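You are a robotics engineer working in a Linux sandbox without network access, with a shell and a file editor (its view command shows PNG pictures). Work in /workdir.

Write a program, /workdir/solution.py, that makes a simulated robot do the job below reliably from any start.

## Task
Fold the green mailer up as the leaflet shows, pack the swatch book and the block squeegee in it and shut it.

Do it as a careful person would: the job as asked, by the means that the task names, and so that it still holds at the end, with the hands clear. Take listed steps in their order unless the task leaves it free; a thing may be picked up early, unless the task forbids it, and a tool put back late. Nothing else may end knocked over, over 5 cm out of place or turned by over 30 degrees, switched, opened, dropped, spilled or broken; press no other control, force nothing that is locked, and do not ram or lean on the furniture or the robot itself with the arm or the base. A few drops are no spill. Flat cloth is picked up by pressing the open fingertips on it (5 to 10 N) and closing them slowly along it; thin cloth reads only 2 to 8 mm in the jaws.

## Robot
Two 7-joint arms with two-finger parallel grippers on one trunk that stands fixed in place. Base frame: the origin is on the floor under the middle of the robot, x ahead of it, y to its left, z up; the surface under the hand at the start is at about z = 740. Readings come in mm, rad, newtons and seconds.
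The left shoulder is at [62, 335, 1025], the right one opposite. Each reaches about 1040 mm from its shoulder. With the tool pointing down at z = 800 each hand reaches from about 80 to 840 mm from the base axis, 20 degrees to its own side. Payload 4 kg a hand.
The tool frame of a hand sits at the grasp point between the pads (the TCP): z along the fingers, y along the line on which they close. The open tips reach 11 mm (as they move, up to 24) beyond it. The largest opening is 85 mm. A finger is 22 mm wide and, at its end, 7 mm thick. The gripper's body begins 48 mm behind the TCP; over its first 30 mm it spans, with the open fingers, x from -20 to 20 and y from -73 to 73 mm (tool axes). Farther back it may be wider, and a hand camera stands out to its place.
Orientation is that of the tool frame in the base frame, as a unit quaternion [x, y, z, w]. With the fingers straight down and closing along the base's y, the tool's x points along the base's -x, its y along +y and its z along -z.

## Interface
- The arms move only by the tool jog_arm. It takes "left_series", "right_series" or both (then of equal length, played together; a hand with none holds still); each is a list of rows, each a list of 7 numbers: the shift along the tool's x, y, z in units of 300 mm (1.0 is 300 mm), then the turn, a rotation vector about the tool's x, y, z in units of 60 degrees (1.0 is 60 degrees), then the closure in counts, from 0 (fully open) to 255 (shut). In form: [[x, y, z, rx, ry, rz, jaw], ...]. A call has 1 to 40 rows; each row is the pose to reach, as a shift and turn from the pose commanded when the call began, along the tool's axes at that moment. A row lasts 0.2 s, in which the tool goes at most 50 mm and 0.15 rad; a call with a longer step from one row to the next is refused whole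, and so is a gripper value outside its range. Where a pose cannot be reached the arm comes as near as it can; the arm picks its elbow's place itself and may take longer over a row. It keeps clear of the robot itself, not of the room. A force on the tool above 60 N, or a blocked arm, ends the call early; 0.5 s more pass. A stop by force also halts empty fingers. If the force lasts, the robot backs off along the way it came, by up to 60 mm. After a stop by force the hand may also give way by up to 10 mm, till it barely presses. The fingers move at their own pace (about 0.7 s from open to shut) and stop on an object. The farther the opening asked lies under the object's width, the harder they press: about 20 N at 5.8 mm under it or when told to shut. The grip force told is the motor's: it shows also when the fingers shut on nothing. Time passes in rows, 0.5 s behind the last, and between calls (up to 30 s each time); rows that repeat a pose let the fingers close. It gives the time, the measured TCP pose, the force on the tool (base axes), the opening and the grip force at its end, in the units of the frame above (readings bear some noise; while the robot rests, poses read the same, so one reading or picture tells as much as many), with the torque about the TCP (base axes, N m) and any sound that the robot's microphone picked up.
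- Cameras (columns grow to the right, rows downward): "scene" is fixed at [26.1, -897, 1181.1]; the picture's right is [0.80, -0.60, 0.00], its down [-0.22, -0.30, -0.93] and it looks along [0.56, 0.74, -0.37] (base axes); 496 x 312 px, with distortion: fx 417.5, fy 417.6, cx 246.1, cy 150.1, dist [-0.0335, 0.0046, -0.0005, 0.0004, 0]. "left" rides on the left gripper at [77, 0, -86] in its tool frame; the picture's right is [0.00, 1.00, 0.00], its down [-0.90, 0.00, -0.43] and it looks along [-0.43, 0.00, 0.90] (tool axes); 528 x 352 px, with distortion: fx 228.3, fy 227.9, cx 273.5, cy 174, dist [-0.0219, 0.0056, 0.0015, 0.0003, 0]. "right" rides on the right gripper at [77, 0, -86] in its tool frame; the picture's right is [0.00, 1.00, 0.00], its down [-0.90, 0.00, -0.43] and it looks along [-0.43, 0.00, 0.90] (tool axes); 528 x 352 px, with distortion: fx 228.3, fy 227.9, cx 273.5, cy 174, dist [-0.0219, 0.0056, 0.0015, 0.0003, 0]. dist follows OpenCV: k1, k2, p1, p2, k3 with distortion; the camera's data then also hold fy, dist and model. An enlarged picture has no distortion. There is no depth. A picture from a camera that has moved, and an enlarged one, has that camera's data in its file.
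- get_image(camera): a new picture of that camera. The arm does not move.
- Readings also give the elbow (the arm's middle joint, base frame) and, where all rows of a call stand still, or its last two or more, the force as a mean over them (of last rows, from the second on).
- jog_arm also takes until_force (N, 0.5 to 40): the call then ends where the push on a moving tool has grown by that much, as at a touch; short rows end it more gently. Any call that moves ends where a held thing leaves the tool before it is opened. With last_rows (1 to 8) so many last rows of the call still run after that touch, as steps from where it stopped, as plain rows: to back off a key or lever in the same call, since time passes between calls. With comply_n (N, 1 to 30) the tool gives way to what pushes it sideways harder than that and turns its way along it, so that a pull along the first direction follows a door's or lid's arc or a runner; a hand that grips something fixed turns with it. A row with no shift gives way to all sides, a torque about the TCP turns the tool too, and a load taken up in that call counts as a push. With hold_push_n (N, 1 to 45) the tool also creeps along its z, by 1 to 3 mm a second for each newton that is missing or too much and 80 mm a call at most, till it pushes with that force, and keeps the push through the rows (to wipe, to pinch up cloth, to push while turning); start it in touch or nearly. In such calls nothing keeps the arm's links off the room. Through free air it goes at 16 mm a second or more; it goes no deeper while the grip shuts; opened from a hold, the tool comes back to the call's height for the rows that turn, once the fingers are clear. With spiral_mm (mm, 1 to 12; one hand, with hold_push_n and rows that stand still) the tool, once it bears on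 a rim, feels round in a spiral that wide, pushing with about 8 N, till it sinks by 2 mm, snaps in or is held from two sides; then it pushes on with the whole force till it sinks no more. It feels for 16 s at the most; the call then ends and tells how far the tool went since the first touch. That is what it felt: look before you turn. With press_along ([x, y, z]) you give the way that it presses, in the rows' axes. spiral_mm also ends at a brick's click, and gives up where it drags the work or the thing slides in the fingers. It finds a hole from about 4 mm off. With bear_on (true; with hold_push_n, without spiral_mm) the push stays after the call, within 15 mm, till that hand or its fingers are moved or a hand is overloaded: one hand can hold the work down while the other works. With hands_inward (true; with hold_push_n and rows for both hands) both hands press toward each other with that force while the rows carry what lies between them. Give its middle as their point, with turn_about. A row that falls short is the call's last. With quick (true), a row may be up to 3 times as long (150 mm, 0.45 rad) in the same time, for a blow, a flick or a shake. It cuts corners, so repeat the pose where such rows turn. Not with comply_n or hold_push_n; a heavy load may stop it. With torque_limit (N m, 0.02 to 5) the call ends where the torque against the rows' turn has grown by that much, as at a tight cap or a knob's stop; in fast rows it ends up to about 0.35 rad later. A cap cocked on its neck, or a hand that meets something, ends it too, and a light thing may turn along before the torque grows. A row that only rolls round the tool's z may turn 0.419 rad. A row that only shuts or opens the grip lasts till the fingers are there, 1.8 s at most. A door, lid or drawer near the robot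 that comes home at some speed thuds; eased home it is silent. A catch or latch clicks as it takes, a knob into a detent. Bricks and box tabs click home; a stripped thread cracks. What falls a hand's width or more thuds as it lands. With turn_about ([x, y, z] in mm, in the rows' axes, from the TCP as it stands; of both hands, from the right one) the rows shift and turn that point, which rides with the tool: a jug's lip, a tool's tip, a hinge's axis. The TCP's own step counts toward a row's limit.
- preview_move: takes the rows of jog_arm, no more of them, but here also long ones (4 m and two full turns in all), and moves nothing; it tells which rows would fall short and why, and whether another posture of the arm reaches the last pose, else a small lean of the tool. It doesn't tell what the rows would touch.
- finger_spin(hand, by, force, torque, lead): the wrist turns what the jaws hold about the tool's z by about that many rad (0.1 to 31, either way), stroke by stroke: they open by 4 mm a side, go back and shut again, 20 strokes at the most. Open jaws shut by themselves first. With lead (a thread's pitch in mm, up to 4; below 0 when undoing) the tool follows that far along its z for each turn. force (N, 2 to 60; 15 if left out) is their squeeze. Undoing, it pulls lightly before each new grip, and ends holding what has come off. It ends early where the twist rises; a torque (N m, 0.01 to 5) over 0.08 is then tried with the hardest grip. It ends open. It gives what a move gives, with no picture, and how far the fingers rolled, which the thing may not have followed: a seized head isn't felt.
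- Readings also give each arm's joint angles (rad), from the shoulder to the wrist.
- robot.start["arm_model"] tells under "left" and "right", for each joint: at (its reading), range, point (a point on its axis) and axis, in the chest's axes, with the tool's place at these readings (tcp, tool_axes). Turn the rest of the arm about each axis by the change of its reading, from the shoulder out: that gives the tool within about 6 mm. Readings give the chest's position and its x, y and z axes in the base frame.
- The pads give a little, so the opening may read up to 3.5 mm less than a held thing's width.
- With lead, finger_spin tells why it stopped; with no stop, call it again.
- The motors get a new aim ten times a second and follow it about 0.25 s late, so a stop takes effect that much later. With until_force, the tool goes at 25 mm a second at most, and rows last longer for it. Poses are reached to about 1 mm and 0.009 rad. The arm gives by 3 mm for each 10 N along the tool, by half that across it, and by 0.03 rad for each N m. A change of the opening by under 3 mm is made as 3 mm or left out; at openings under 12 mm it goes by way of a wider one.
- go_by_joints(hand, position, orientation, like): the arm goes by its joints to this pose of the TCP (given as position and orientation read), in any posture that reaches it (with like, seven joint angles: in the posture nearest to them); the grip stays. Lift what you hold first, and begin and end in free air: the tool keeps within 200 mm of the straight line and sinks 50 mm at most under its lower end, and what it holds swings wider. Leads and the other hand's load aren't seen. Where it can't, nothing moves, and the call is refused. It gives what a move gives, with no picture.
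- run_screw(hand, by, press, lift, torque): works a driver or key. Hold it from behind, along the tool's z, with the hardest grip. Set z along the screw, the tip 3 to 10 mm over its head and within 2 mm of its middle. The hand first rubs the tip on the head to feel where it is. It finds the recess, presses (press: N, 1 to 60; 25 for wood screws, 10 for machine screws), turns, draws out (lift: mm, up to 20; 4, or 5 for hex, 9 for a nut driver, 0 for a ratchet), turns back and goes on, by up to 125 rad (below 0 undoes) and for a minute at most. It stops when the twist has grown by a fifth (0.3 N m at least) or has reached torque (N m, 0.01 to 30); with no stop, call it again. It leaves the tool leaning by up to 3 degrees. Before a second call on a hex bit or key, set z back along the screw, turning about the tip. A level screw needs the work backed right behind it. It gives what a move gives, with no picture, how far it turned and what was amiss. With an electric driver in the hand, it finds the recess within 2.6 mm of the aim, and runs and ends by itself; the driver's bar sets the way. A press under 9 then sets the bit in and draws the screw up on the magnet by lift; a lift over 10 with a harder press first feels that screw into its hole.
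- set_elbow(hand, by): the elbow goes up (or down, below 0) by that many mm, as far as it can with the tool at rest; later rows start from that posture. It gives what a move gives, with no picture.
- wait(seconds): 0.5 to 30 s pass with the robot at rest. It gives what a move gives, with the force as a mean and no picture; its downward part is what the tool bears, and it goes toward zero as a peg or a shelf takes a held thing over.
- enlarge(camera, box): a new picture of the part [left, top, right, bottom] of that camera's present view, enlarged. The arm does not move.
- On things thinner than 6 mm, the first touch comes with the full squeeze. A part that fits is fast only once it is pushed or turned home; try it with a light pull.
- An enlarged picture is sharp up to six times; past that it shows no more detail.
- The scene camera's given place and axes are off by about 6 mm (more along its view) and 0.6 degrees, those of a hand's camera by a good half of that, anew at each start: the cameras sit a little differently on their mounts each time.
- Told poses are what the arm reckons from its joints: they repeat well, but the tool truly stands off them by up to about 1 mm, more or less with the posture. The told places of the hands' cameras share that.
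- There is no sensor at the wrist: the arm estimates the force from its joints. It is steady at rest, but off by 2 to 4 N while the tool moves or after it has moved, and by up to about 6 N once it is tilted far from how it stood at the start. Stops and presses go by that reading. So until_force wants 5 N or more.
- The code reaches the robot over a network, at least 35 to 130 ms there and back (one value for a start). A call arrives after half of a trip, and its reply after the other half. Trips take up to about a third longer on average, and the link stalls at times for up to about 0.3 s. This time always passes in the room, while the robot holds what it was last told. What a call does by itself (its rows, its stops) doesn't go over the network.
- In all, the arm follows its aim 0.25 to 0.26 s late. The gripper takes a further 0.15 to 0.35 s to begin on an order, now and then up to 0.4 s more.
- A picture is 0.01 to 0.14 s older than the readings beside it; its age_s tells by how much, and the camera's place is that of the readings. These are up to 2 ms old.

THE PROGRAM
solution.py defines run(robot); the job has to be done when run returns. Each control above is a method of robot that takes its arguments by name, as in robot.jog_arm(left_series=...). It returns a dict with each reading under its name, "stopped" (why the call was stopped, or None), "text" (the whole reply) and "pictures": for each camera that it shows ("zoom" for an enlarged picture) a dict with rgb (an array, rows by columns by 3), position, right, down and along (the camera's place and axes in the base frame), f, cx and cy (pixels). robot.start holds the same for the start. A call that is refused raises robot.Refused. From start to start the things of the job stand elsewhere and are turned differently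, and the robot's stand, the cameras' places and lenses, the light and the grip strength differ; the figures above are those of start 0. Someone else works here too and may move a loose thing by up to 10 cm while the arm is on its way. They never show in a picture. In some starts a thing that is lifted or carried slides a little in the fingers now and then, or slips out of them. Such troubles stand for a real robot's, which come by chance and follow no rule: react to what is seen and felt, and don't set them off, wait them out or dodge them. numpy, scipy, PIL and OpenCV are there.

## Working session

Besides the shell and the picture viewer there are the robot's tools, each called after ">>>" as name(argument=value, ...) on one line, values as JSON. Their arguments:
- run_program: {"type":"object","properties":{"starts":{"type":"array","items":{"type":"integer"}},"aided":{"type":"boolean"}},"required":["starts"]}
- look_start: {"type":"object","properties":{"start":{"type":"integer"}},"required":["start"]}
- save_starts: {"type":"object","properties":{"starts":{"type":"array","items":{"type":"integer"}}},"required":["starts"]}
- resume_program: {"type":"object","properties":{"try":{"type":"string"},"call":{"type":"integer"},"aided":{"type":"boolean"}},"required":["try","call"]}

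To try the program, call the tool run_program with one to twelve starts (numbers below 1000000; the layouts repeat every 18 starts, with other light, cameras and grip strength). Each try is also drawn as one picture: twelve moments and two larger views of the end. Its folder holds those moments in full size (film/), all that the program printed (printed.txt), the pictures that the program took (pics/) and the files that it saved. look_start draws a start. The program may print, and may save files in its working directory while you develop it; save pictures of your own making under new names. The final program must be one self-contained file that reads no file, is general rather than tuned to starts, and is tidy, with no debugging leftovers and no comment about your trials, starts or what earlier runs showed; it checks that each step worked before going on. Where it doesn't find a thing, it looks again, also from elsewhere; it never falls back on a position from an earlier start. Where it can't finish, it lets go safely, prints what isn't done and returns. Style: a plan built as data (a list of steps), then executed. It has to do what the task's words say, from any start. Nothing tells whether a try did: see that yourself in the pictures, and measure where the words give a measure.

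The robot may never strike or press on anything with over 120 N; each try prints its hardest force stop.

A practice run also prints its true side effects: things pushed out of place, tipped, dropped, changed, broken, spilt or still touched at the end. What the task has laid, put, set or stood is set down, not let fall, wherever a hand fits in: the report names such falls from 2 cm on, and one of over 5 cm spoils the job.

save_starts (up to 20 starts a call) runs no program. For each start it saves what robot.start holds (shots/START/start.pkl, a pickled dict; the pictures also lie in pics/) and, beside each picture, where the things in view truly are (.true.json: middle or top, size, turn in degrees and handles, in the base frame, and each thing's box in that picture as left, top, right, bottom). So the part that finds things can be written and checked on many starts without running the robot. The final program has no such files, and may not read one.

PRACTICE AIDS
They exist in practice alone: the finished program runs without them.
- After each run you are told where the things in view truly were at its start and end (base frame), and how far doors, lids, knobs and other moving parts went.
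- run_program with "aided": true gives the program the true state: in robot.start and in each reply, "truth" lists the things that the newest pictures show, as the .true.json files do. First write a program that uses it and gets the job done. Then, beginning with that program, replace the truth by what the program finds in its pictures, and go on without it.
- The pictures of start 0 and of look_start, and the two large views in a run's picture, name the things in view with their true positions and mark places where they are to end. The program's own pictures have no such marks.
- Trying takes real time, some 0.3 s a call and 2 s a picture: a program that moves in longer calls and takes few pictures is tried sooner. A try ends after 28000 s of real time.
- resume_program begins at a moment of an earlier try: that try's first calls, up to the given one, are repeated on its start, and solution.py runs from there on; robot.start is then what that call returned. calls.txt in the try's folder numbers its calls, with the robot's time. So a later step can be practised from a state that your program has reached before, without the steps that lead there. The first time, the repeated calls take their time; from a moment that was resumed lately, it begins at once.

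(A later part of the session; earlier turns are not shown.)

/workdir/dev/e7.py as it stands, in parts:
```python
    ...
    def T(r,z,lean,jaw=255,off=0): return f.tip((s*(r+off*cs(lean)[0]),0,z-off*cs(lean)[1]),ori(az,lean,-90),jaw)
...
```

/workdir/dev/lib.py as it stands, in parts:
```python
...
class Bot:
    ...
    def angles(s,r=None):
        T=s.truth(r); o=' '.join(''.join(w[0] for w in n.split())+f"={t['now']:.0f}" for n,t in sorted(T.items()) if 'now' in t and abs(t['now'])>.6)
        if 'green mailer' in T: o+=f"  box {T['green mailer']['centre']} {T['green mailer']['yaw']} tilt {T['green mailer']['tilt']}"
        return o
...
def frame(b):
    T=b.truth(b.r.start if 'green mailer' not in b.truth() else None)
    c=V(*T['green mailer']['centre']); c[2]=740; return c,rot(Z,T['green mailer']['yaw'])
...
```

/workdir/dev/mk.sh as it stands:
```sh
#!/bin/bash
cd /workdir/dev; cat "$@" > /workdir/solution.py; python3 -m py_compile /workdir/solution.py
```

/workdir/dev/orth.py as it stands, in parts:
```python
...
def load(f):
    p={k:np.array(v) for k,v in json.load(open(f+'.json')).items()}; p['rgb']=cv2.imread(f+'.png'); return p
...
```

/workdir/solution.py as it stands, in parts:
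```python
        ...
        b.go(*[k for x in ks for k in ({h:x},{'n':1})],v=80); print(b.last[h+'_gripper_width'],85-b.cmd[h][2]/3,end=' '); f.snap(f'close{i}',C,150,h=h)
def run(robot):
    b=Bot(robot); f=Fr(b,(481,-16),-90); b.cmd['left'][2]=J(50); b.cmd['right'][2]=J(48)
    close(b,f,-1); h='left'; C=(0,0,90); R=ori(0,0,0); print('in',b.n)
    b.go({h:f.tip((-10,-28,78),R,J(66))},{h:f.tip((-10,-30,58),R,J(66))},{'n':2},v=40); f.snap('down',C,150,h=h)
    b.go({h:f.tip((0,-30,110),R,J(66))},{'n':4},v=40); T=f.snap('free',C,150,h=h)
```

View /tmp/a.png

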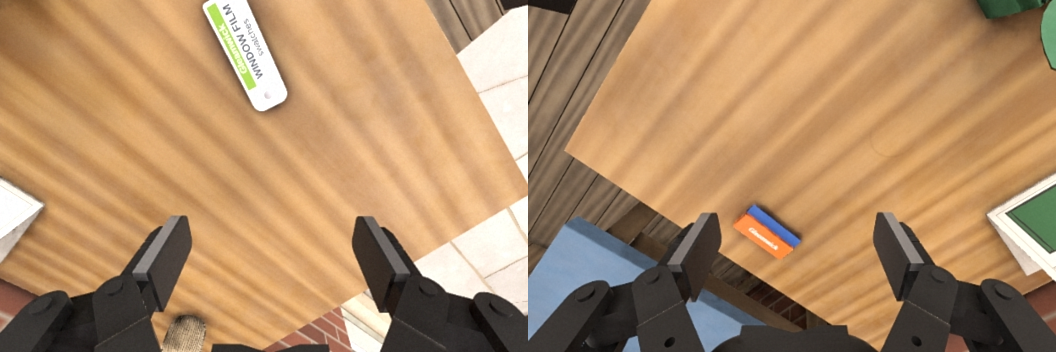

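```bash
cd /workdir/runs; for r in 016 017 018 024 025 026 031; do echo "== $r"; python3 - $r <<'E'
import sys,glob
s=open(glob.glob(sys.argv[1]+'_*')[0]+'/solution.py').read(); print(s[s.rindex('def run('):])
E
done; echo; cut -c1-170 016_start17/printed.txt | head -16; cut -c1-200 026_start17/printed.txt | head -30; cut -c1-200 031_start17/printed.txt | head -8
```

```text
== 016
def run(robot):
    b=Bot(robot); f=Fr(b,(489,-51),4.2)
    move_item(b,'right','block squeegee',(560,-500),0)
    stageA(b,f)
    turn(b,f,'right',-1,(480,-20),-90)
    b.go({'right':(V(400,-250,1000),DOWN,0)})
    T=refit(b,f); ears(b,f,1,T)

== 017
def run(robot):
    b=Bot(robot); f=Fr(b,(489,-53),4.2); resync(b,'right','left')
    b.go({'left':(V(480,400,1000),DOWN,255),'right':hold(f,-1,140)})
    pinch_turn(b,f,'right',86,(480,-20),-90)
    b.go({'right':(V(400,-250,1000),DOWN,0)})
    T=refit(b,f); print(f.c,f.yaw); T={'front wall':{'now':85},'back wall':{'now':82}}; ears(b,f,1,T)
    side(b,f,'right',1)

== 018
def run(robot):
    b=Bot(robot); f=Fr(b,(480,-17),-90); resync(b,'right','left')
    b.go({'right':(V(400,-250,1000),DOWN,0)})
    T={'front wall':{'now':85},'back wall':{'now':81}}; ears(b,f,1,T)
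    side(b,f,'right',1)

== 024
def run(robot):
    b=Bot(robot); f=Fr(b,(481,-17),-90); b.cmd['left'][2]=255; b.cmd['right'][2]=J(20)
    s=1; az=0; h='right'; C=(90,0,40)
    def T(r,z,lean,jaw=255,off=0): return f.tip((s*(r+off*cs(lean)[0]),0,z-off*cs(lean)[1]),ori(az,lean,-90),jaw)
    def Bt(r,z,lean,W): return T(r,z,lean,J(W),-W/2)
    def txt(): print([l for l in b.last['text'].split('\n') if not re.match(r'(left|right)_\w+( angles)?: [-\[\d]|chest',l)])
    def look():
        b.go({h:f.tip((-20,0,120),ori(0,0,-90))}); r=b.r.get_image(camera='left'); b.r.get_image(camera='right')
        c=r['pictures']['left']; d=f.W(85,20,10)-c['position']; z=d@c['along']; u=c['cx']+c['f']*(d@c['right'])/z; v=c['cy']+c['f']*(d@c['down'])/z; print(u,v)
        b.r.enlarge(camera='left',box=[int(u-90),int(max(0,v-60)),int(u+90),int(max(0,v-60))+120])
    for x in [(96,24,-2,16.5),(97,24,-4,13)]:
        b.go({h:Bt(*x)},{'n':3},v=100); txt()
    b.go({h:T(86,24,0,J(30))},{'n':3},{h:T(86,100,0,J(30))}); f.snap('free',C,150,h=h)
    def pic():
        r=b.r.get_image(camera='left'); c=r['pictures']['left']; d=f.W(85,10,10)-c['position']; z=d@c['along']; u=c['cx']+c['f']*(d@c['right'])/z; v=c['cy']+c['f']*(d@c['down'])/z; print(u,v)
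        v=max(v,60); b.r.enlarge(camera='left',box=[int(u-90),int(v-60),int(u+90),int(v+60)])
    pic()
    b.go({h:T(86,80,0)},{'n':3})
    for z in (60,57,54):
        b.go({h:T(86,z,0)},{'n':3},v=50); txt(); f.snap('press',C,150,h=h)
    b.go({h:T(87,130,0)}); f.snap('free',C,150,h=h); pic()

== 025
def run(robot):
    b=Bot(robot); f=Fr(b,(481,-16),-90); b.cmd['left'][2]=255; b.cmd['right'][2]=255
    b.go({'right':f.tip((230,-50,150),ori(0,45,180),J(30))})
    drop(b,f,-1); take(b,f,1); side(b,f,-1)
    b.go({'left':f.tip((-200,30,150),ori(180,45,0),J(50))})
    takelid(b,f,-1,88); swing(b,f,-1,88,18); f.snap('back',h='left'); swing(b,f,-1,18,55); droplid(b,f,-1,55); drop(b,f,1); f.snap('open')
    pack(b,f,-1,'swatch book',42,3); pack(b,f,1,'block squeegee',50,20)

== 026
def run(robot):
    b=Bot(robot); f=Fr(b,(481,-16),-90); b.cmd['left'][2]=J(42); b.cmd['right'][2]=255
    s=-1; az=90-90*s; h=HAND[s]; C=(s*90,0,40)
    def T(r,z,lean,jaw=255,off=0): return f.tip((s*(r+off*cs(lean)[0]),0,z-off*cs(lean)[1]),ori(az,lean,-90),jaw)
    def Bt(r,z,lean,W): return T(r,z,lean,J(W),-W/2)
    ks=[(95.5,30,0,36),(95.5,22,0,30),(95.5,15,0,25)]
    b.go(*[k for x in ks for k in ({h:Bt(*x)},{'n':1})],{'n':2},v=100); f.snap('25',C,150,h=h)
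    b.go({h:Bt(95.5,15,0,19)},{'n':3}); f.snap('19',C,150,h=h)
    b.go({h:T(90.5,17,0)},{'n':2},{h:T(90,20,0)},{'n':2}); f.snap('shut',C,150,h=h); print(b.last[h+'_gripper_width'])
    b.go({h:T(88,20,0,J(24))},{'n':3},{h:T(88,78,0,J(24))}); f.snap('open',C,150,h=h); b.go({h:T(86,72,0)},{'n':3},{h:T(86,52,0),'v':40},{'n':3}); f.snap('pressed',C,150,h=h)
    b.go({h:T(86,110,0)})
    b.go({'left':f.tip((-200,30,150),ori(180,45,0),J(50))})
    takelid(b,f,-1,88); swing(b,f,-1,88,15); swing(b,f,-1,15,53); droplid(b,f,-1,53); drop(b,f,1); f.snap('open')
    pack(b,f,-1,'swatch book',42,3); pack(b,f,1,'block squeegee',50,20)
    b.go({'left':f.tip((-200,60,150),ori(180,60,0),J(50))})
    takelid(b,f,-1,53); swing(b,f,-1,53,85); f.snap('lid up',h='left')
    b.go({'right':f.tip((150,60,260),ori(0,0,180),J(48))}); flap(b,f,1,85)
    b.go({'right':f.tip((220,90,200),ori(0,45,180),J(48))}); wing(b,f,1,85)

== 031
def run(robot):
    b=Bot(robot); f=Fr(b,(481,-16),-90); b.cmd['left'][2]=255; b.cmd['right'][2]=J(48)
    b.go({'right':f.tip((150,60,260),ori(0,0,-90))}); flap(b,f,1,85,128)
    b.go({'right':f.tip((220,90,220),ori(0,45,180),J(48))}); wing(b,f,1,85)
    b.go({'right':f.tip((200,-60,170),ori(0,45,180),J(30))}); take(b,f,1); droplid(b,f,-1,80)
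    wing(b,f,-1,76)
    b.go({'left':f.tip((-200,100,280),ori(0,0,0),J(50))}); drop(b,f,1); print('ready',b.n)
    close(b,f,-1); h='left'; C=(0,0,90); R=ori(0,0,0); print('in',b.n)
    b.go({h:f.tip((0,-30,72),R,J(70))},{h:f.tip((0,-30,58),R,J(70))},{'n':2},v=40); f.snap('down',C,150,h=h)
    b.go({h:f.tip((0,-30,110),R,J(70))},{'n':4},v=40); T=f.snap('free',C,150,h=h)
    if T['lid']['now']>65:
        b.go({h:f.tip((0,-40,110),R)},{'n':2},{h:f.tip((0,-40,56),R)},{'n':3},v=40); f.snap('press',C,150,h=h)
        b.go({h:f.tip((0,-40,150),R),'right':backstop(f,1,20,100)},{'n':30},v=60); f.snap('free',C,150,h=h)


[ 587. -277.  748.] [587.0, -277.0, 748.0]
item 50.0
16 press8 rF[-4.5 -8.7 11.2] e[ 0.7 -1.7  6.8] fw=148 lfe=-30 rfe=-30  box [489.0, -51.0, 741.0] 4.0 tilt 0
18 press15 rF[-3.2 -1.7  9.3] e[0.5 2.  6.8] fw=157 lfe=-66 rfe=-66  box [489.0, -51.0, 741.0] 4.0 tilt 0
29 pinched lF[2.4 0.7 2.4] e[-0.5 -1.6  0.3] fw=88 lfe=-31 l=1 tf=38  box [489.0, -50.0, 742.0] 4.0 tilt 0
31 up lF[-1.4  1.5 -1.6] e[-0.7  0.2  0.5] bw=118 fw=88 lfe=-31 liw=2 low=-3 lwt=1 l=5 rfe=-31 tf=-22  box [489.0, -51.0, 745.0] 4.0 tilt 0
34 released lF[0.2 1.2 0.8] e[-0.  -0.1  0.2] bw=54 fw=88 lfe=-31 low=-1 l=1 tf=4  box [489.0, -51.0, 742.0] 4.0 tilt 0
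38 press8 lF[-1.2  8.  16.3] e[0.8 0.  8.3] bw=147 fw=88 lbe=-22 lfe=-31 l=2 rbe=-22 tf=3  box [489.0, -53.0, 741.0] 4.0 tilt 0
40 press15 lF[-1.9  5.8 22.8] e[ 0.9 -2.  11.5] bw=151 fw=88 lbe=-36 lfe=-31 rbe=-36  box [489.0, -53.0, 741.0] 4.0 tilt 0
42 back done bw=84 fw=87 lbe=-15 lfe=-31 rfe=-31 tf=3  box [489.0, -53.0, 742.0] 4.0 tilt 0
45 turned rF[ 1.5 -5.2  9. ] e[-1.4 -1.4  7.5] bw=74 fw=86 lbe=-15 lfe=-30 liw=1 low=-2 rbe=-15 tf=3  box [511.0, -2.0, 742.0] -52.0 tilt 0
47 free bw=75 fw=86 lbe=-15 lfe=-30 rbe=-15 tf=3  box [513.0, -4.0, 742.0] -53.0 tilt 0
55 swept rF[ 2.  -2.7  0.2] e[ 0.5 -0.1  0.5] bw=75 fw=84 lbe=-15 lfe=-30 rbe=-15 rfe=134  box [513.0, -4.0, 742.0] -53.0 tilt 0
57 pinched rF[-1.7 -3.1 -2.1] e[-0.2 -0.1 -0.3] bw=75 fw=82 lbe=-15 lfe=-30 rbe=-15 rfe=165  box [513.0, -4.0, 742.0] -53.0 tilt 0
9.2
59 ear done lbe=-15 lfe=-30 rbe=-15 rfe=88  box [513.0, -4.0, 742.0] -53.0 tilt 0
3 25 lF[ 2.9 -0.2  5.4] e[0.9 0.2 2.5] bw=88 fw=89 lbe=90 lfe=90 liw=60 low=90 lwt=99 rbe=90 rfe=90 riw=99 row=90 rwt=81  box [482.0, -16.0, 742.0] -90.0 tilt 0
5 19 lF[ 2.3 -0.7  6.9] e[ 0.5 -0.2  2.6] fw=89 lbe=89 lfe=89 liw=76 low=89 lwt=89 rbe=90 rfe=90 riw=99 row=90 rwt=81  box [482.0, -15.0, 742.0] -90.0 tilt 0
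7 shut lF[ 1.7 -0.1 -1.4] e[-0.8 -0.3 -1.4] fw=89 lbe=90 lfe=90 liw=110 low=90 lwt=70 rbe=90 rfe=90 riw=99 row=90 rwt=81  box [482.0, -15.0, 742.0] -90.0 tilt 0
9.2
9 open lF[ 0.4 -0.9 -1.3] e[-0.7 -0.3 -1.2] fw=89 lbe=90 lfe=90 liw=101 low=90 lwt=78 rbe=90 rfe=90 riw=99 row=90 rwt=81  box [482.0, -16.0, 742.0] -90.0 tilt 0
11 pressed lF[-0.6 -5.  22. ] e[ 1.2 -0.3 10.5] fw=89 lbe=90 lfe=90 liw=86 low=90 lwt=94 rbe=90 rfe=90 riw=99 row=90 rwt=81  box [482.0, -16.0, 742.0] -90.0 tilt 0 heard: click, click
20 open lbe=90 lfe=90 liw=86 low=90 lwt=93 l=-36 rfe=90 riw=99 row=90 rwt=80  box [482.0, -16.0, 741.0] -90.0 tilt 0
item 42.1
26 in lF[0.  1.5 2. ] e[-1.1  0.9 -0.6] bw=89 fw=89 lbe=90 lfe=90 liw=86 low=90 lwt=93 l=-36 riw=99 row=90 rwt=80  box [482.0, -16.0, 741.0] -90.0 tilt 0
28 packed fw=89 lbe=90 lfe=90 liw=86 low=90 lwt=93 l=-36 riw=99 row=90 rwt=80  box [482.0, -16.0, 741.0] -90.0 tilt 0
item 50.0
34 in rF[ 1.1 -0.4 -1.5] e[ 0.1 -0.  -0.3] bw=89 fw=89 lbe=90 liw=86 low=90 lwt=93 l=-36 riw=99 row=90 rwt=80 tf=3  box [482.0, -16.0, 741.0] -90.0 tilt 0
36 packed bw=89 fw=89 lbe=90 liw=86 low=90 lwt=93 l=-36 riw=99 row=90 rwt=80 tf=3  box [482.0, -16.0, 741.0] -90.0 tilt 0
41 lid up lF[-1.5  1.6  6.1] e[-0.6 -0.2 -0.9] bw=91 fw=89 lbe=90 liw=86 low=90 lwt=93 l=-6 riw=99 row=90 rwt=80 tf=3  box [484.0, -17.0, 742.0] -90.0 tilt 0
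44 half bw=91 fw=89 lbe=90 liw=86 llw=1 low=90 lwt=93 l=-6 row=90 rwt=80 tf=33  box [481.0, -16.0, 741.0] -91.0 tilt 0
46 round bw=90 fw=89 lbe=90 liw=86 low=90 lwt=93 l=-6 riw=99 row=90 rwt=80 tf=77  box [484.0, -17.0, 741.0] -90.0 tilt 0
49 folded 29.7 bw=91 fw=89 lbe=90 liw=86 llw=1 low=90 lwt=93 l=-7 riw=99 row=90 rwt=80 tf=43  box [483.0, -16.0, 742.0] -90.0 tilt 0
52 half bw=91 fw=89 lbe=90 liw=86 llw=4 low=90 lwt=93 l=-7 rlw=29 row=90 rwt=80 tf=43  box [478.0, -13.0, 742.0] -93.0 tilt 0
54 round bw=91 fw=89 lbe=90 liw=86 llw=2 low=90 lwt=93 l=-7 rlw=136 row=90 rwt=80 tf=43
57 folded 8.9 bw=91 fw=89 lbe=90 liw=86 low=90 lwt=93 l=-7 riw=99 rlw=88 row=90 rwt=80 tf=43  box [484.0, -16.0, 741.0] -90.0 tilt 0
4 flap over rF[ 1.7 -1.9  4.5] e[-0.2 -0.5  1.2] bw=91 fw=89 lbe=90 liw=86 llw=1 low=90 lwt=93 l=-6 riw=99 rwt=80 tf=124  box [482.0, -16.0, 741.0] -91.0 tilt 0
6 flap free bw=91 fw=89 lbe=90 liw=86 low=90 lwt=93 l=-6 riw=99 rwt=80 tf=67  box [483.0, -17.0, 741.0] -90.0 tilt 0
12 folded 8.9 bw=91 lbe=90 liw=86 llw=1 low=90 lwt=93 l=-7 riw=99 rlw=88 row=90 rwt=80 tf=67  box [483.0, -16.0, 742.0] -90.0 tilt 0
21 folded 8.9 bw=91 fw=89 liw=86 llw=87 low=90 lwt=93 l=-17 rfe=90 riw=99 rlw=87 row=90 rwt=80  box [481.0, -16.0, 741.0] -90.0 tilt 0
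ready 23
  SHORT ['left hand out of reach, approached as far as the arm can: row 5 (row 5: joint 6 at its end (1 is at the shoulder); short by 27.0 mm and 0.07 rad)']
  SHORT ['left hand out of reach, approached as far as the arm can: row 2 (row 2: joint 6 at its end (1 is at the shoulder); short by 31.0 mm and 0.052 rad)']
  SHORT ['left hand out of reach, approached as far as the arm can: row 6 (row 6: joint 6 at its end (1 is at the shoulder); short by 13.0 mm and 0.035 rad)']
```

```bash
mkdir -p /workdir/src; cd /workdir/src
cat > a_base.py <<'E'
"""Folds the green mailer, packs the swatch book and the block squeegee in it and shuts it.

Lengths are in mm, angles in degrees.  The mailer's frame has its origin on the table under the
middle of the base, u along the long side, v toward the lid and z up.  A side is RIGHT or LEFT;
it names a hand and also the end of the mailer (u = side * ...) at which that hand works.
"""
import re
from collections import namedtuple

import cv2
import numpy as np
from scipy.spatial.transform import Rotation

RIGHT, LEFT = 1, -1
SIDES = (RIGHT, LEFT)
HAND = {RIGHT: "right", LEFT: "left"}
TABLE = 740.0
X, Y, Z = np.eye(3)
OPEN, SHUT = 85.0, 0.0


class Fault(Exception):
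    """A step cannot go on as planned."""


# ---------------------------------------------------------------- geometry

Pose = namedtuple("Pose", "position axes width")


def vec(*values):
    return np.array(values, float)


def cos_sin(angle):
    return np.cos(np.radians(angle)), np.sin(np.radians(angle))


def wrap(angle, period=360):
    return (angle + period / 2) % period - period / 2


def turn(axis, angle):
    return cv2.Rodrigues(axis * np.radians(angle))[0]


def aim(toward, lean, camera):
    """Tool axes: the wrist leans toward one azimuth and the camera stands out toward another."""
    return turn(Z, toward) @ turn(Y, lean) @ turn(Z, camera - toward) @ np.diag([1.0, -1.0, -1.0])


def from_side(side, lean):
    """Tool axes, in the mailer's frame, for a hand that comes in over its own end, camera on top."""
    return aim(90 - 90 * side, lean, 90 + 90 * side)


def finger_reach(width):
    """How far the fingertips stand beyond the TCP at this opening."""
    return np.sqrt(57.5 ** 2 - (width / 2 - 5.7) ** 2) - 33


def tips_at(point, axes, width=SHUT, edge=(0, 0)):
    """The pose that puts the fingertips' middle, or a place beside it (tool x, y), on a point."""
    return Pose(point - axes @ vec(*edge, finger_reach(width)), axes, width)


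def shifted(pose, by):
    return pose._replace(position=pose.position + by)


def opened(pose, width):
    return pose._replace(width=width)


def grid(*axes):
    return np.stack(np.meshgrid(*axes, indexing="ij"), -1).reshape(-1, len(axes)).astype(float)


def placed(points, places):
    """Base-frame points of a thing that stands on the table at each of these (x, y, yaw)."""
    x, y, yaw = np.asarray(places, float).T[..., None]
    cos, sin = cos_sin(yaw)
    u, v, z = np.asarray(points, float).T
    return np.stack([x + u * cos - v * sin, y + u * sin + v * cos, TABLE + z + 0 * x], -1)


E
cat > b_model.py <<'E'
# ---------------------------------------------------------------- the things

CARD = 3.0
HUB = vec(0, 45, 0)  # middle of the flat blank
BLANK_RADIUS = 241
LID_HINGE = vec(0, 56.8, 62.7)
LID_LENGTH = 109.5

Panel = namedtuple("Panel", "parent hinge axis outline")


def cut_panels():
    """The blank's panels, parents first, with their hinges and outlines as they lie flat."""
    def across(parent, hinge, way, half):
        return Panel(parent, vec(0, hinge, 0), way * X, half + [(-u, v) for u, v in half[::-1]])

    panels = {
        "base": across(None, 0, 1, [(93.3, -56.5), (93.3, 56.5)]),
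        "front wall": across("base", -56.5, -1, [(89.9, -56.5), (89.9, -116.5)]),
        "back wall": across("base", 56.5, 1, [(89.9, 56.5), (89.9, 117.7)]),
        "lid": across("back wall", 117.7, 1, [(82, 117.7), (82, 227.2)]),
        "flap": across("lid", 227.2, 1, [(80, 227.2), (80, 262), (74, 275), (61, 281)]),
    }
    ear = [(89.9, 59), (136, 59), (140.5, 63), (140.5, 100), (117, 113), (89.9, 114.5)]
    wing = [(82, 119), (91, 121), (100, 126), (115, 140), (131.5, 165), (131.5, 201), (82, 218)]
    for side, hand in HAND.items():
        for name, parent, outline in (
                ("front ear", "front wall", [(u, -v) for u, v in ear]),
                ("back ear", "back wall", ear),
                ("wing", "lid", wing),
                ("outer wall", "base", [(93.3, -57), (154.3, -57), (154.3, 57), (93.3, 57)]),
                ("wall top", f"{hand} outer wall", [(154.3, -54), (161.2, -54), (161.2, 54), (154.3, 54)]),
                ("inner wall", f"{hand} wall top", [(161.2, -53), (218.5, -50), (218.5, 50), (161.2, 53)])):
            hinge = vec(side * outline[0][0], 0, 0)
            panels[f"{hand} {name}"] = Panel(parent, hinge, -side * Y, [(side * u, v) for u, v in outline])
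    return {name: panel._replace(outline=np.float32(panel.outline)) for name, panel in panels.items()}


PANELS = cut_panels()


def rim_samples():
    """Points along all panels' outlines: their panel's number, their place and the outline's direction."""
    rows = []
    for number, panel in enumerate(PANELS.values()):
        for a, b in zip(panel.outline, np.roll(panel.outline, -1, 0)):
            length = np.linalg.norm(b - a)
            count = int(length // 7)
            rows += [(number, *(a + (b - a) * (i + 0.5) / count), 0, *(b - a) / length, 0) for i in range(count)]
    rows = np.array(rows)
    return rows[:, 0].astype(int), rows[:, 1:4], rows[:, 4:]


RIM_PANEL, RIM_POINT, RIM_WAY = rim_samples()


class Mailer:
    """The mailer's place (x, y, yaw) and the angles of the creases that are not flat."""

    def __init__(self, place, angles=()):
        self.place, self.angles = vec(*place), dict(angles)

    def moved(self, place):
        return Mailer(place, self.angles)

    def bent(self, angles):
        return Mailer(self.place, {**self.angles, **angles})

    def angle(self, name):
        return self.angles.get(name, 0.0)

    def at(self, point):
        return placed([point], self.place)[0]

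    def tips(self, point, axes, width=SHUT, edge=(0, 0)):
        """As tips_at, with the point and the axes given in the mailer's frame."""
        return tips_at(self.at(point), turn(Z, self.place[2]) @ axes, width, edge)

    def lowest_tip(self, point, axes, width=SHUT):
        """As tips, for the lowest edge of leaning fingertips."""
        rising = np.clip(axes[2, :2] * 20, -1, 1)
        return self.tips(point, axes, width, -rising * vec(11, 5.5 if width == SHUT else 0))

    def frames(self):
        """For each panel, the turn and the shift that carry its flat outline into the base frame."""
        frames = {"base": (turn(Z, self.place[2]), self.at((0, 0, CARD / 2)))}
        for name, panel in list(PANELS.items())[1:]:
            axes, origin = frames[panel.parent]
            folded = axes @ turn(panel.axis, self.angle(name))
            frames[name] = folded, origin + (axes - folded) @ panel.hinge
        return [np.array(part) for part in zip(*frames.values())]

    def surface(self, spacing):
        """Points spread over all panels, in the mailer's frame."""
        flat = grid(np.arange(-210, 220, spacing), np.arange(-110, 280, spacing), [0])
        points = []
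        for panel, axes, origin in zip(PANELS.values(), *self.moved((0, 0, 0)).frames()):
            inside = [cv2.pointPolygonTest(panel.outline, (u, v), False) > 0 for u, v, _ in flat]
            points.append(flat[inside] @ axes.T + origin - TABLE * Z)
        return np.vstack(points)


def patch(length, low, high, z):
    return grid(np.linspace(-length / 2, length / 2, 9), np.linspace(low, high, 4), [z])


# looks: (kind of evidence, points at which it is expected); floor: the height it lies at when packed
Item = namedtuple("Item", "name side length width looks floor")
ITEM_HEIGHT = 17.0
BOOK = Item("swatch book", LEFT, 120, 42,
            [("book", patch(112, -18, 18, ITEM_HEIGHT)),
             ("beside book", np.vstack([grid(np.linspace(-56, 56, 9), [-26, 26], [ITEM_HEIGHT]),
                                        grid([-66, 66], [-14, 0, 14], [ITEM_HEIGHT])]))], CARD)
SQUEEGEE = Item("block squeegee", RIGHT, 100, 50,
                [("block", patch(94, -22, 4, ITEM_HEIGHT)), ("blade", patch(94, 12, 22, 10))],
                CARD + ITEM_HEIGHT)
ITEMS = (BOOK, SQUEEGEE)


E
cat > c_vision.py <<'E'
# ---------------------------------------------------------------- seeing

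MOUNT_SPREAD = vec(4, 4, 4, 0.008, 0.008, 0.008)  # how far a camera may sit off its given place (mm, rad)


class View:
    """One picture of a hand's camera, with what each pixel's colour speaks for or against."""

    def __init__(self, picture, mount):
        self.mount = mount
        self.position = vec(*picture["position"])
        self.axes = np.array([picture["right"], picture["down"], picture["along"]], float)
        self.focus = vec(picture["f"], picture.get("fy", picture["f"]))
        self.centre = vec(picture["cx"], picture["cy"])
        lens = np.diag([*self.focus, 1.0])
        lens[:2, 2] = self.centre
        rgb = cv2.undistort(np.ascontiguousarray(picture["rgb"]), lens, vec(*picture.get("dist", [0] * 5)))
        rgb = cv2.GaussianBlur(np.float32(rgb), (0, 0), 0.7)
        self.greenness = rgb[..., 1] - rgb[..., 0]
        self.evidence = self.read_colours(rgb)

    @staticmethod
    def read_colours(rgb):
        red, green, blue = np.log(rgb + 10).transpose(2, 0, 1)
        warmth = red - blue
        card = (green - red > 0.13) & (green - blue > 0.05) & (warmth < 0.2) & (rgb[..., 1] - rgb[..., 0] > 7)
        warm = (warmth > 0.35) & (red - green > 0.08) & (green - blue > 0.15)
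        wood_warmth, wood_redness, wood_level = (
            np.median(layer[warm]) if warm.any() else np.inf for layer in (warmth, red - green, green))
        orange = (warmth > wood_warmth + 0.22) & (red - green > wood_redness + 0.12)
        wood = warm & ~orange & (warmth > wood_warmth - 0.22)
        pale = (green > wood_level) & (red - green < 0.13) & (green - blue > -0.15) & ~card & ~wood
        bluish = (blue - green > 0.25) & (blue - red > 0.35)
        card, wood, pale, orange, bluish = (
            cv2.GaussianBlur(np.float32(mask), (0, 0), 1.0) for mask in (card, wood, pale, orange, bluish))
        return {"card": card - wood - 0.5 * pale, "table": card + wood, "pale": pale, "wood": wood,
                "book": pale - wood - card, "beside book": -pale,
                "block": orange - wood - card - bluish, "blade": bluish - wood - card - orange,
                "in view": np.ones_like(card)}

    def camera(self):
        """The camera's true place and axes: the given ones, set right by its mount's error."""
        return self.position + self.mount[:3] @ self.axes, cv2.Rodrigues(self.mount[3:])[0] @ self.axes

    def project(self, points):
        position, axes = self.camera()
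        seen = (points - position) @ axes.T
        return seen[..., :2] / np.maximum(seen[..., 2:], 1) * self.focus + self.centre

    def sample(self, kind, points):
        """The evidence of this kind where the points appear; 0 outside the picture."""
        return pick(self.evidence[kind], self.project(points))

    def silhouette(self, frames):
        """The pixels that a mailer with these panel frames would cover."""
        mask = np.zeros(self.greenness.shape, np.uint8)
        for panel, axes, origin in zip(PANELS.values(), *frames):
            face = np.sign((self.camera()[0] - origin) @ axes[:, 2]) * CARD / 2
            pixels = self.project(panel.outline @ axes[:, :2].T + face * axes[:, 2] + origin)
            cv2.fillPoly(mask, [np.int32(np.clip(pixels, -4000, 4000) * 8)], 1, shift=3)
        return mask


def pick(image, pixels):
    """The image's values at rows of pixels, between pixels too."""
    pixels = np.float32(np.clip(np.atleast_3d(pixels.T).T, -9, 9999))
    return np.vstack([cv2.remap(image, part, None, cv2.INTER_LINEAR)
                      for part in np.array_split(pixels, len(pixels) // 30000 + 1)])


def search(views, looks, around, span, step):
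    """The place (x, y, yaw) within a span that the pictures speak for most, and the share that does."""
    best, span, step = vec(*around), vec(*span), vec(*step)
    for _ in range(4):
        places = best + grid(*(np.arange(-(s // d), s // d + 1) * d for s, d in zip(span, step)))
        scores = np.hstack([
            [sum(view.sample(kind, placed(points, part)).sum(1) for kind, points in looks) for view in views]
            for part in np.array_split(places, len(places) // 3000 + 1)])
        winner = scores.sum(0).argmax()
        best, span, step = places[winner], step * 1.01, step / 3
    expected = sum(len(points) for kind, points in looks if not kind.startswith("beside"))
    return best, scores[:, winner].max() / expected


def match_rim(view, box, reach):
    """Pairs the points of the mailer's outline with the green's edge, up to `reach` pixels away."""
    frames = box.frames()
    axes, origins = (part[RIM_PANEL] for part in frames)
    facing = np.sign(((view.camera()[0] - origins) * axes[:, :, 2]).sum(1))
    points = RIM_POINT + np.outer(facing * CARD / 2, Z)
    pixels, ahead = (view.project(np.einsum("nij,nj->ni", axes, p) + origins) for p in (points, points + RIM_WAY))
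    normals = (ahead - pixels) @ [[0, 1], [-1, 0]]
    normals /= np.linalg.norm(normals, axis=1, keepdims=True) + 1e-9
    mask = np.float32(view.silhouette(frames))
    sides = pick(mask, pixels[:, None] + normals[:, None] * vec(-3, 3)[:, None])
    normals *= np.sign(sides[:, :1] - sides[:, 1:])
    offsets = np.arange(-reach - 3, reach + 3.1, 0.5)
    lines = pixels[:, None] + normals[:, None] * offsets[:, None]
    greenness, card = pick(view.greenness, lines), pick(view.evidence["card"], lines)
    fall = (card[:, :-12] > 0.6) * (card[:, 12:] < -0.3) * (greenness[:, 4:-8] - greenness[:, 8:-4])
    rows, steepest = np.arange(len(fall)), fall.argmax(1)
    window = steepest[:, None] + np.arange(13)
    profile = np.maximum(greenness[rows[:, None], window], 0)
    level = np.maximum(profile[:, :3].mean(1, keepdims=True), 1)
    found = offsets[steepest] + 0.5 * np.minimum(profile / level, 1).sum(1) - 0.25
    good = (abs(sides[:, 0] - sides[:, 1]) > 0.9) & (fall[rows, steepest] > 6)
    return RIM_PANEL[good], points[good], normals[good], ((pixels * normals).sum(1) + found)[good]


def fit_outline(views, box, mounts=()):
    """Fits the mailer's place and folded creases, and the mounts given, to the green's edge."""
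    names = list(box.angles)
    start = np.hstack([box.place, [box.angles[name] for name in names], *mounts])
    prior = np.hstack([start[:3 + len(names)], np.zeros(6 * len(mounts))])
    spread = np.hstack([[30, 30, 10], np.full(len(names), 3.0), *[MOUNT_SPREAD] * len(mounts)])

    def unpack(values):
        for mount, part in zip(mounts, values[3 + len(names):].reshape(-1, 6)):
            mount[:] = part
        return Mailer(values[:3], zip(names, values[3:]))

    def misses(values):
        axes, origins = unpack(values).frames()
        return np.hstack([
            (view.project(np.einsum("nij,nj->ni", axes[panels], points) + origins[panels]) * normals).sum(1) - found
            for view, (panels, points, normals, found) in zip(views, matches)])

    values = start
    for reach in (9, 6, 4, 3, 2, 2):
        matches = [match_rim(view, unpack(values), reach) for view in views]
        for _ in range(2):
            miss = misses(values)
            slopes = np.array([(misses(values + nudge) - miss) * 100 for nudge in np.diag(spread / 100)]).T
            weighted = slopes.T / (1 + (miss * 3 / reach) ** 2)
            values = values - spread * np.linalg.solve(weighted @ slopes + np.eye(len(values)),
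                                                       weighted @ miss + (values - prior) / spread)
    miss = misses(values)
    return unpack(values), int((abs(miss) < 1.2).sum())


def coverage(views, box):
    """How much green, less bare table, a mailer like this would cover."""
    frames = box.frames()
    return sum((view.evidence["card"] * view.silhouette(frames)).sum() for view in views)


def scan_creases(views, box, names):
    """Tries each named crease at all angles and keeps the best, or the expected one where all look alike."""
    expected = box
    for name in list(names) * 2:
        trials = [box.bent({name: angle}) for angle in expected.angle(name) + np.arange(-132, 100, 6)
                  if -50 < angle < 115]
        box = max(trials, key=lambda t: coverage(views, t) - 1.5 * abs(t.angle(name) - expected.angle(name)))
    return box


def misfit(views, box):
    """The share by which the green in and around the mailer's silhouette differs from it."""
    frames, wrong, area = box.frames(), 0, 1
    for view in views:
        mask, card = view.silhouette(frames), view.evidence["card"]
        near = cv2.dilate(mask, np.ones((25, 25), np.uint8))
        wrong += (view.evidence["wood"] * mask).sum() + (card > 0.5)[near > mask].sum()
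        area += (card > 0.5)[mask > 0].sum()
    return wrong / area


def find_item(views, item, around, span, floor=0.0):
    """The item's place (x, y, yaw) within a span, lying at this height, or None."""
    looks = [(kind, points + floor * Z) for kind, points in item.looks]
    place, share = search(views, looks, (*around[:2], 0), (*span, 90 if item is BOOK else 180), (12, 12, 15))
    return place if share > 0.5 else None


def table_limits(views, box, book):
    """The x of the table's front edge, and the points where something pale stands on it behind the mailer."""
    xs, ys = np.arange(120, 1000, 4.0), np.arange(-320, 321, 8.0)
    points = grid(xs, ys, [TABLE]).reshape(len(xs), len(ys), 3)
    table, pale, seen = (np.max([view.sample(kind, points) for view in views], 0) > 0.6
                         for kind in ("table", "pale", "in view"))
    edge = xs[(xs < box.place[0]) & (table.sum(1) < 0.6 * seen.sum(1))].max(initial=xs[0]) + 4
    on_book = (abs((points[..., :2] - book[:2]) @ turn(Z, book[2])[:2, :2]) < vec(85, 45)).all(-1)
    blocked = np.uint8(pale & ~table & ~on_book & (points[..., 0] > box.place[0]))
    return edge, points[cv2.morphologyEx(blocked, cv2.MORPH_OPEN, np.ones((2, 3), np.uint8)) > 0][:, :2]


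E
cat > t_off.py <<'E'
import glob,pickle,json,time,sys
exec(''.join(open(f).read() for f in ('a_base.py','b_model.py','c_vision.py')))
np.set_printoptions(precision=1,suppress=True,linewidth=200)
for d in sorted(glob.glob('../shots/*'),key=lambda s:int(s.split('/')[-1]))[eval(sys.argv[1])]:
    st=pickle.load(open(d+'/start.pkl','rb')); T={}
    for c in ['scene','left','right']:
        for t in json.load(open(f'{d}/pics/000_{c}.true.json'))['things']: T[t['name']]=t
    tr=lambda n: vec(*T[n]['centre'][:2],T[n]['yaw'])
    t0=time.time()
    views=[View(st['pictures'][h],np.zeros(6)) for h in ('left','right')]
    box=Mailer((0,0,0)); p,sh=search(views,[('card',box.surface(30))],(500,0,0),(260,360,180),(20,20,10))
    t1=time.time(); box,n=fit_outline(views,box.moved(p)); t2=time.time()
    e=box.place-tr('green mailer'); e[2]=wrap(e[2]); o=f"{d[9:]} {sh:.2f} {e} n{n} m{misfit(views,box):.3f} t{t1-t0:.1f},{t2-t1:.1f}"
    for it in ITEMS:
        p=find_item(views,it,(500,0),(300,600))
        if p is None: o+=' | none'
        else: e=p-tr(it.name); e[2]=wrap(e[2],180); o+=f' | {e}'
    print(o,f'{time.time()-t2:.1f}')
E
python3 t_off.py 'slice(0,18)'
```

```text
0 0.94 [-4.1  4.   0.4] n196 m0.015 t0.5,0.0 | [ 269.6 -267.2  -25.9] | [-4.9  2.6  0.1] 1.1
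1 0.95 [-0.6 -0.9  0.5] n209 m0.017 t0.5,0.0 | [404.6 -48.7  89.1] | [-1.6 -1.3 -1.2] 1.2
2 0.84 [-6.9 -3.5  0.2] n148 m0.022 t0.5,0.0 | [ 338.7 -235.    86.3] | [-4.4 -2.6  0.3] 1.2
3 0.96 [-0.   1.2 -0.4] n166 m0.036 t0.5,0.0 | [1.2 0.4 0. ] | [-3.6  0.1  0.2] 1.2
4 0.93 [-2.5 -0.6  0.8] n156 m0.024 t0.6,0.0 | [ 0.3 -3.  -1.4] | none 1.3
5 0.96 [-0.5  0.3  0.2] n216 m0.012 t0.5,0.0 | [-0.1  0.4  1.3] | [ 1.   1.1 -0.3] 1.2
6 0.86 [-2.8  0.2  0.4] n120 m0.014 t0.6,0.0 | [-5.3 -1.9 -0.8] | [-4.1 -0.7 -0.4] 1.2
7 0.95 [-1.4 -1.8  0.3] n136 m0.024 t0.6,0.0 | [ 272.4 -441.9  -63.6] | none 1.2
8 0.58 [-3.6  2.5  0.2] n100 m0.032 t0.6,0.0 | [ 359.6 -134.9   43.1] | [-3.6  5.   0.1] 1.2
9 0.95 [-1.5 -0.7 -0.2] n215 m0.026 t0.5,0.0 | [ 0.6 -1.4 -0.1] | [-3.2 -0.3  0.8] 1.2
10 0.78 [-2.   0.8  0.3] n161 m0.008 t0.5,0.0 | [ 324.7 -232.1   62.3] | [-1.6  2.3 -1. ] 1.2
11 0.95 [-0.6 -2.7 -0.5] n145 m0.020 t0.5,0.0 | [ 263.  -243.2    3.4] | [-2.3 -1.3 -1.6] 1.2
12 0.95 [ 1.6  0.1 -0.2] n142 m0.020 t0.6,0.0 | none | none 1.3
13 0.97 [-0.2 -1.8 -0.2] n223 m0.012 t0.5,0.0 | [-0.3 -1.7  0.7] | none 1.2
14 0.91 [-1.5  0.  -0.2] n139 m0.013 t0.6,0.0 | [-212.2  176.9   83.6] | [-0.6  0.6 -0.6] 1.3
15 0.97 [-2.  -2.4 -0.2] n158 m0.041 t0.5,0.0 | [ 0.1 -2.1 -0.6] | [-1.8 -2.2 -1.4] 1.2
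16 0.97 [-1.8 -2.6 -0.2] n252 m0.012 t0.6,0.0 | [ 309.4 -163.1   75.4] | [-0.3 -4.  -0.7] 1.2
17 0.96 [-3.6 -2.3 -0.2] n231 m0.015 t0.7,0.0 | [-0.9 -0.8  0.2] | [-2.1 -2.1 -0.1] 1.3
```

```bash
cd /workdir/src; python3 - <<'E'
s=open('b_model.py').read()
a=s.index("def patch("); b=s.index("ITEMS = (")
s=s[:a]+'''def patch(length, low, high, z):
    return grid(np.linspace(-length / 2, length / 2, 9), np.linspace(low, high, 4), [z])


def border(length, width, z):
    return np.vstack([grid(np.linspace(-length / 2, length / 2, 7), [-width / 2, width / 2], [z]),
                      grid([-length / 2, length / 2], [-width / 4, 0, width / 4], [z])])


# looks: each kind of evidence with the points where it is expected; floor: the height it lies at when packed
Item = namedtuple("Item", "name side length width looks floor")
ITEM_HEIGHT = 17.0
BOOK = Item("swatch book", LEFT, 120, 42,
            {"book": patch(112, -18, 18, ITEM_HEIGHT),
             "beside book": np.vstack([border(130, 52, ITEM_HEIGHT), border(160, 82, 0)])}, CARD)
SQUEEGEE = Item("block squeegee", RIGHT, 100, 50,
                {"block": patch(94, -22, 4, ITEM_HEIGHT), "blade": patch(94, 12, 22, 10)}, CARD + ITEM_HEIGHT)
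'''+s[b:]
open('b_model.py','w').write(s)
s=open('c_vision.py').read()
s=s.replace('"beside book": -pale,','"beside book": 0.3 * (wood + card) - 2 * pale,')
s=s.replace("for kind, points in looks) for view","for kind, points in looks.items())\n             for view")
s=s.replace('''    expected = sum(len(points) for kind, points in looks if not kind.startswith("beside"))
    return best, scores[:, winner].max() / expected''','''    return best, scores[:, winner].max() / sum(len(points) for points in looks.values())''')
s=s.replace("looks = [(kind, points + floor * Z) for kind, points in item.looks]","looks = {kind: points + floor * Z for kind, points in item.looks.items()}")
s=s.replace("    return place if share > 0.5 else None","    print(f'{share:.2f}',end=' ')\n    return place if share > 0.35 else None")
open('c_vision.py','w').write(s)
s=open('t_off.py').read().replace("[('card',box.surface(30))]","{'card':box.surface(30)}"); open('t_off.py','w').write(s)
E
python3 t_off.py 'slice(0,38)'; sed -i "/print(f'{share:.2f}'/d" c_vision.py
```

```text
0.59 0.72 0 0.94 [-4.1  4.   0.4] n196 m0.015 t0.7,0.0 | [-0.2  2.6 -0.3] | [-4.9  2.6  0.1] 1.4
0.29 0.66 1 0.95 [-0.6 -0.9  0.5] n209 m0.017 t0.6,0.0 | none | [-1.6 -1.3 -1.2] 1.3
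0.56 0.54 2 0.84 [-6.9 -3.5  0.2] n148 m0.022 t0.6,0.0 | [-5.3  0.6  0.2] | [-4.4 -2.6  0.3] 1.4
0.62 0.66 3 0.96 [-0.   1.2 -0.4] n166 m0.036 t0.6,0.0 | [2.1 0.4 0. ] | [-3.6  0.1  0.2] 1.3
0.58 0.14 4 0.93 [-2.5 -0.6  0.8] n156 m0.024 t0.5,0.0 | [ 0.3 -3.  -1.4] | none 1.2
0.49 0.65 5 0.96 [-0.5  0.3  0.2] n216 m0.012 t0.6,0.0 | [0.8 0.4 1.3] | [ 1.   1.1 -0.3] 1.4
0.48 0.58 6 0.86 [-2.8  0.2  0.4] n120 m0.014 t0.6,0.0 | [-4.4 -2.3 -1.3] | [-4.1 -0.7 -0.4] 1.4
0.60 0.47 7 0.95 [-1.4 -1.8  0.3] n136 m0.024 t0.5,0.0 | [-3.6  1.7 -1.3] | [-0.6 -2.4 -1.3] 1.4
0.49 0.76 8 0.58 [-3.6  2.5  0.2] n100 m0.032 t0.5,0.0 | [-2.2  6.   0.3] | [-3.6  5.   0.1] 1.4
0.56 0.50 9 0.95 [-1.5 -0.7 -0.2] n215 m0.026 t0.6,0.0 | [ 1.4 -1.4 -0.1] | [-3.2 -0.3  0.8] 1.3
0.29 0.70 10 0.78 [-2.   0.8  0.3] n161 m0.008 t0.5,0.0 | none | [-1.6  2.3 -1. ] 1.4
0.61 0.56 11 0.95 [-0.6 -2.7 -0.5] n145 m0.020 t0.6,0.0 | [-2.3 -2.8  0.1] | [-2.3 -1.3 -1.6] 1.5
0.61 0.34 12 0.95 [ 1.6  0.1 -0.2] n142 m0.020 t0.6,0.0 | [ 1.4 -0.4  0.3] | none 1.3
0.49 0.28 13 0.97 [-0.2 -1.8 -0.2] n223 m0.012 t0.5,0.0 | [ 0.6 -1.7  0.7] | none 1.3
0.55 0.71 14 0.91 [-1.5  0.  -0.2] n139 m0.013 t0.5,0.0 | [ 0.2 -0.4 -0.3] | [-0.6  0.6 -0.6] 1.3
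0.61 0.74 15 0.97 [-2.  -2.4 -0.2] n158 m0.041 t0.6,0.0 | [ 1.  -2.1  0. ] | [-1.8 -2.2 -1.4] 1.4
0.60 0.83 16 0.97 [-1.8 -2.6 -0.2] n252 m0.012 t0.5,0.0 | [ 0.1  1.3 -0.1] | [-0.3 -4.  -0.7] 1.3
0.61 0.74 17 0.96 [-3.6 -2.3 -0.2] n231 m0.015 t0.6,0.0 | [-0.4 -0.8 -0.9] | [-2.1 -2.1 -0.1] 1.4
0.61 0.74 100 0.84 [-0.2 -0.5  0.2] n170 m0.012 t0.5,0.0 | [-2.  -1.   0.1] | [ 3.4 -1.7  0.1] 1.3
0.62 0.23 101 0.95 [-1.9 -1.  -0.4] n183 m0.012 t0.6,0.0 | [-1.9 -1.  -0.4] | none 1.3
0.60 0.80 102 0.97 [ 0.  -8.2  0.5] n140 m0.021 t0.5,0.0 | [-1.2 -1.8  0.3] | [-0.6 -5.3  0.6] 1.2
0.50 0.41 103 0.96 [ 2.2  0.2 -0.3] n183 m0.024 t0.6,0.0 | [-4.3 -3.9 -0.4] | [0.1 0.3 2.6] 1.4
0.51 0.62 104 0.88 [-1.2  2.6 -0.6] n136 m0.016 t0.7,0.0 | [ 1.1  5.4 -0.3] | [-5.   9.4 -1.1] 1.5
0.60 0.65 105 0.93 [ 2.1 -1.1  0.3] n106 m0.027 t0.6,0.0 | [-5.7 -5.2  0. ] | [6.7 0.4 1.9] 1.4
0.59 0.65 106 0.98 [-1.5  0.5 -0.3] n208 m0.033 t0.6,0.0 | [-0.3 -0.9 -0.1] | [-1.7  1.3  1.6] 1.4
0.60 0.68 107 0.92 [-2.2  0.3  0.9] n149 m0.027 t0.6,0.0 | [-4.  -2.1  0.2] | [-0.8  0.1 -0.1] 1.4
0.36 0.80 108 0.85 [-6.5  3.5  0.1] n200 m0.012 t0.6,0.0 | [-266.4  -24.1  -38.1] | [-6.2  7.   1.2] 1.4
0.56 0.46 109 0.94 [-4.  -1.   0.4] n148 m0.032 t0.5,0.0 | [-2.1 -2.4 -0.3] | [-6.4  0.4 -3.4] 1.4
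0.60 0.62 110 0.97 [-1.9  2.6  0.5] n189 m0.016 t0.6,0.0 | [-3.6  0.6  0.8] | [0.4 3.7 0.9] 1.4
0.62 0.77 111 0.95 [-5.   0.3  0.1] n279 m0.015 t0.6,0.0 | [-4.6 -0.4  0.6] | [-2.2  2.3  0.2] 1.4
0.58 0.36 112 0.85 [-9.3 -4.2  1. ] n126 m0.021 t0.6,0.0 | [-9.  -7.  -0.3] | [ 0.7  4.1 -0.7] 1.4
0.50 0.34 113 0.95 [0.  4.4 0.3] n170 m0.046 t0.5,0.0 | [-4.1  0.9 -0.9] | none 1.4
0.46 0.47 114 0.99 [-2.1 -1.1 -0.3] n163 m0.012 t0.6,0.0 | [ 0.  -9.4 -0.2] | [ 0.8  3.3 -1. ] 1.4
0.62 0.54 115 0.86 [-2.1 -2.  -0.3] n152 m0.019 t0.6,0.0 | [-1.3 -1.9 -0.2] | [ 0.3  0.2 -0.2] 1.3
0.44 0.78 116 0.58 [-0.1  0.3 -0.3] n83 m0.024 t0.6,0.0 | [ 0.  -0.2 -0.2] | [-6.2  3.2  0.1] 1.4
0.56 0.44 117 0.93 [ 0.3  0.7 -0.4] n142 m0.028 t0.6,0.0 | [ 2.3 -1.4 -1.2] | [-3.2  4.1 -1.4] 1.5
0.55 0.75 118 0.74 [-3.5  1.4  0.3] n158 m0.007 t0.6,0.0 | [-4.2 -0.6  0.7] | [-3.7  2.3 -1. ] 1.4
0.60 0.38 119 0.94 [-2.5 -2.7 -0.2] n111 m0.018 t0.6,0.0 | [-1.   8.3  0.1] | [-4.1  3.1 -1. ] 1.4
```

```bash
cd /workdir/src; cat > t_ev.py <<'E'
import glob,pickle,json,time,sys
exec(''.join(open(f).read() for f in ('a_base.py','b_model.py','c_vision.py')))
np.set_printoptions(precision=2,suppress=True,linewidth=200)
rows=[]
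for s in (4,12,13,101,113,119,103,112):
    d=f'../shots/{s}'; st=pickle.load(open(d+'/start.pkl','rb')); T={}
    for c in ['scene','left','right']:
        for t in json.load(open(f'{d}/pics/000_{c}.true.json'))['things']: T[t['name']]=t
    v=View(st['pictures']['right'],np.zeros(6)); p=v.project(vec(*T['block squeegee']['centre'])).astype(int)
    pad=lambda im: cv2.resize(cv2.copyMakeBorder(im,60,60,60,60,0)[p[1]:p[1]+120,p[0]:p[0]+120],(180,180))
    g=lambda k: cv2.cvtColor(np.uint8(np.clip(v.evidence[k]*127+127,0,255)),cv2.COLOR_GRAY2BGR)
    rows.append(np.vstack([pad(st['pictures']['right']['rgb'][...,::-1].copy()),pad(g('block')),pad(g('blade'))]))
cv2.imwrite('/tmp/a.png',np.hstack(rows))
E
python3 t_ev.py
```

```text
(no output)
```

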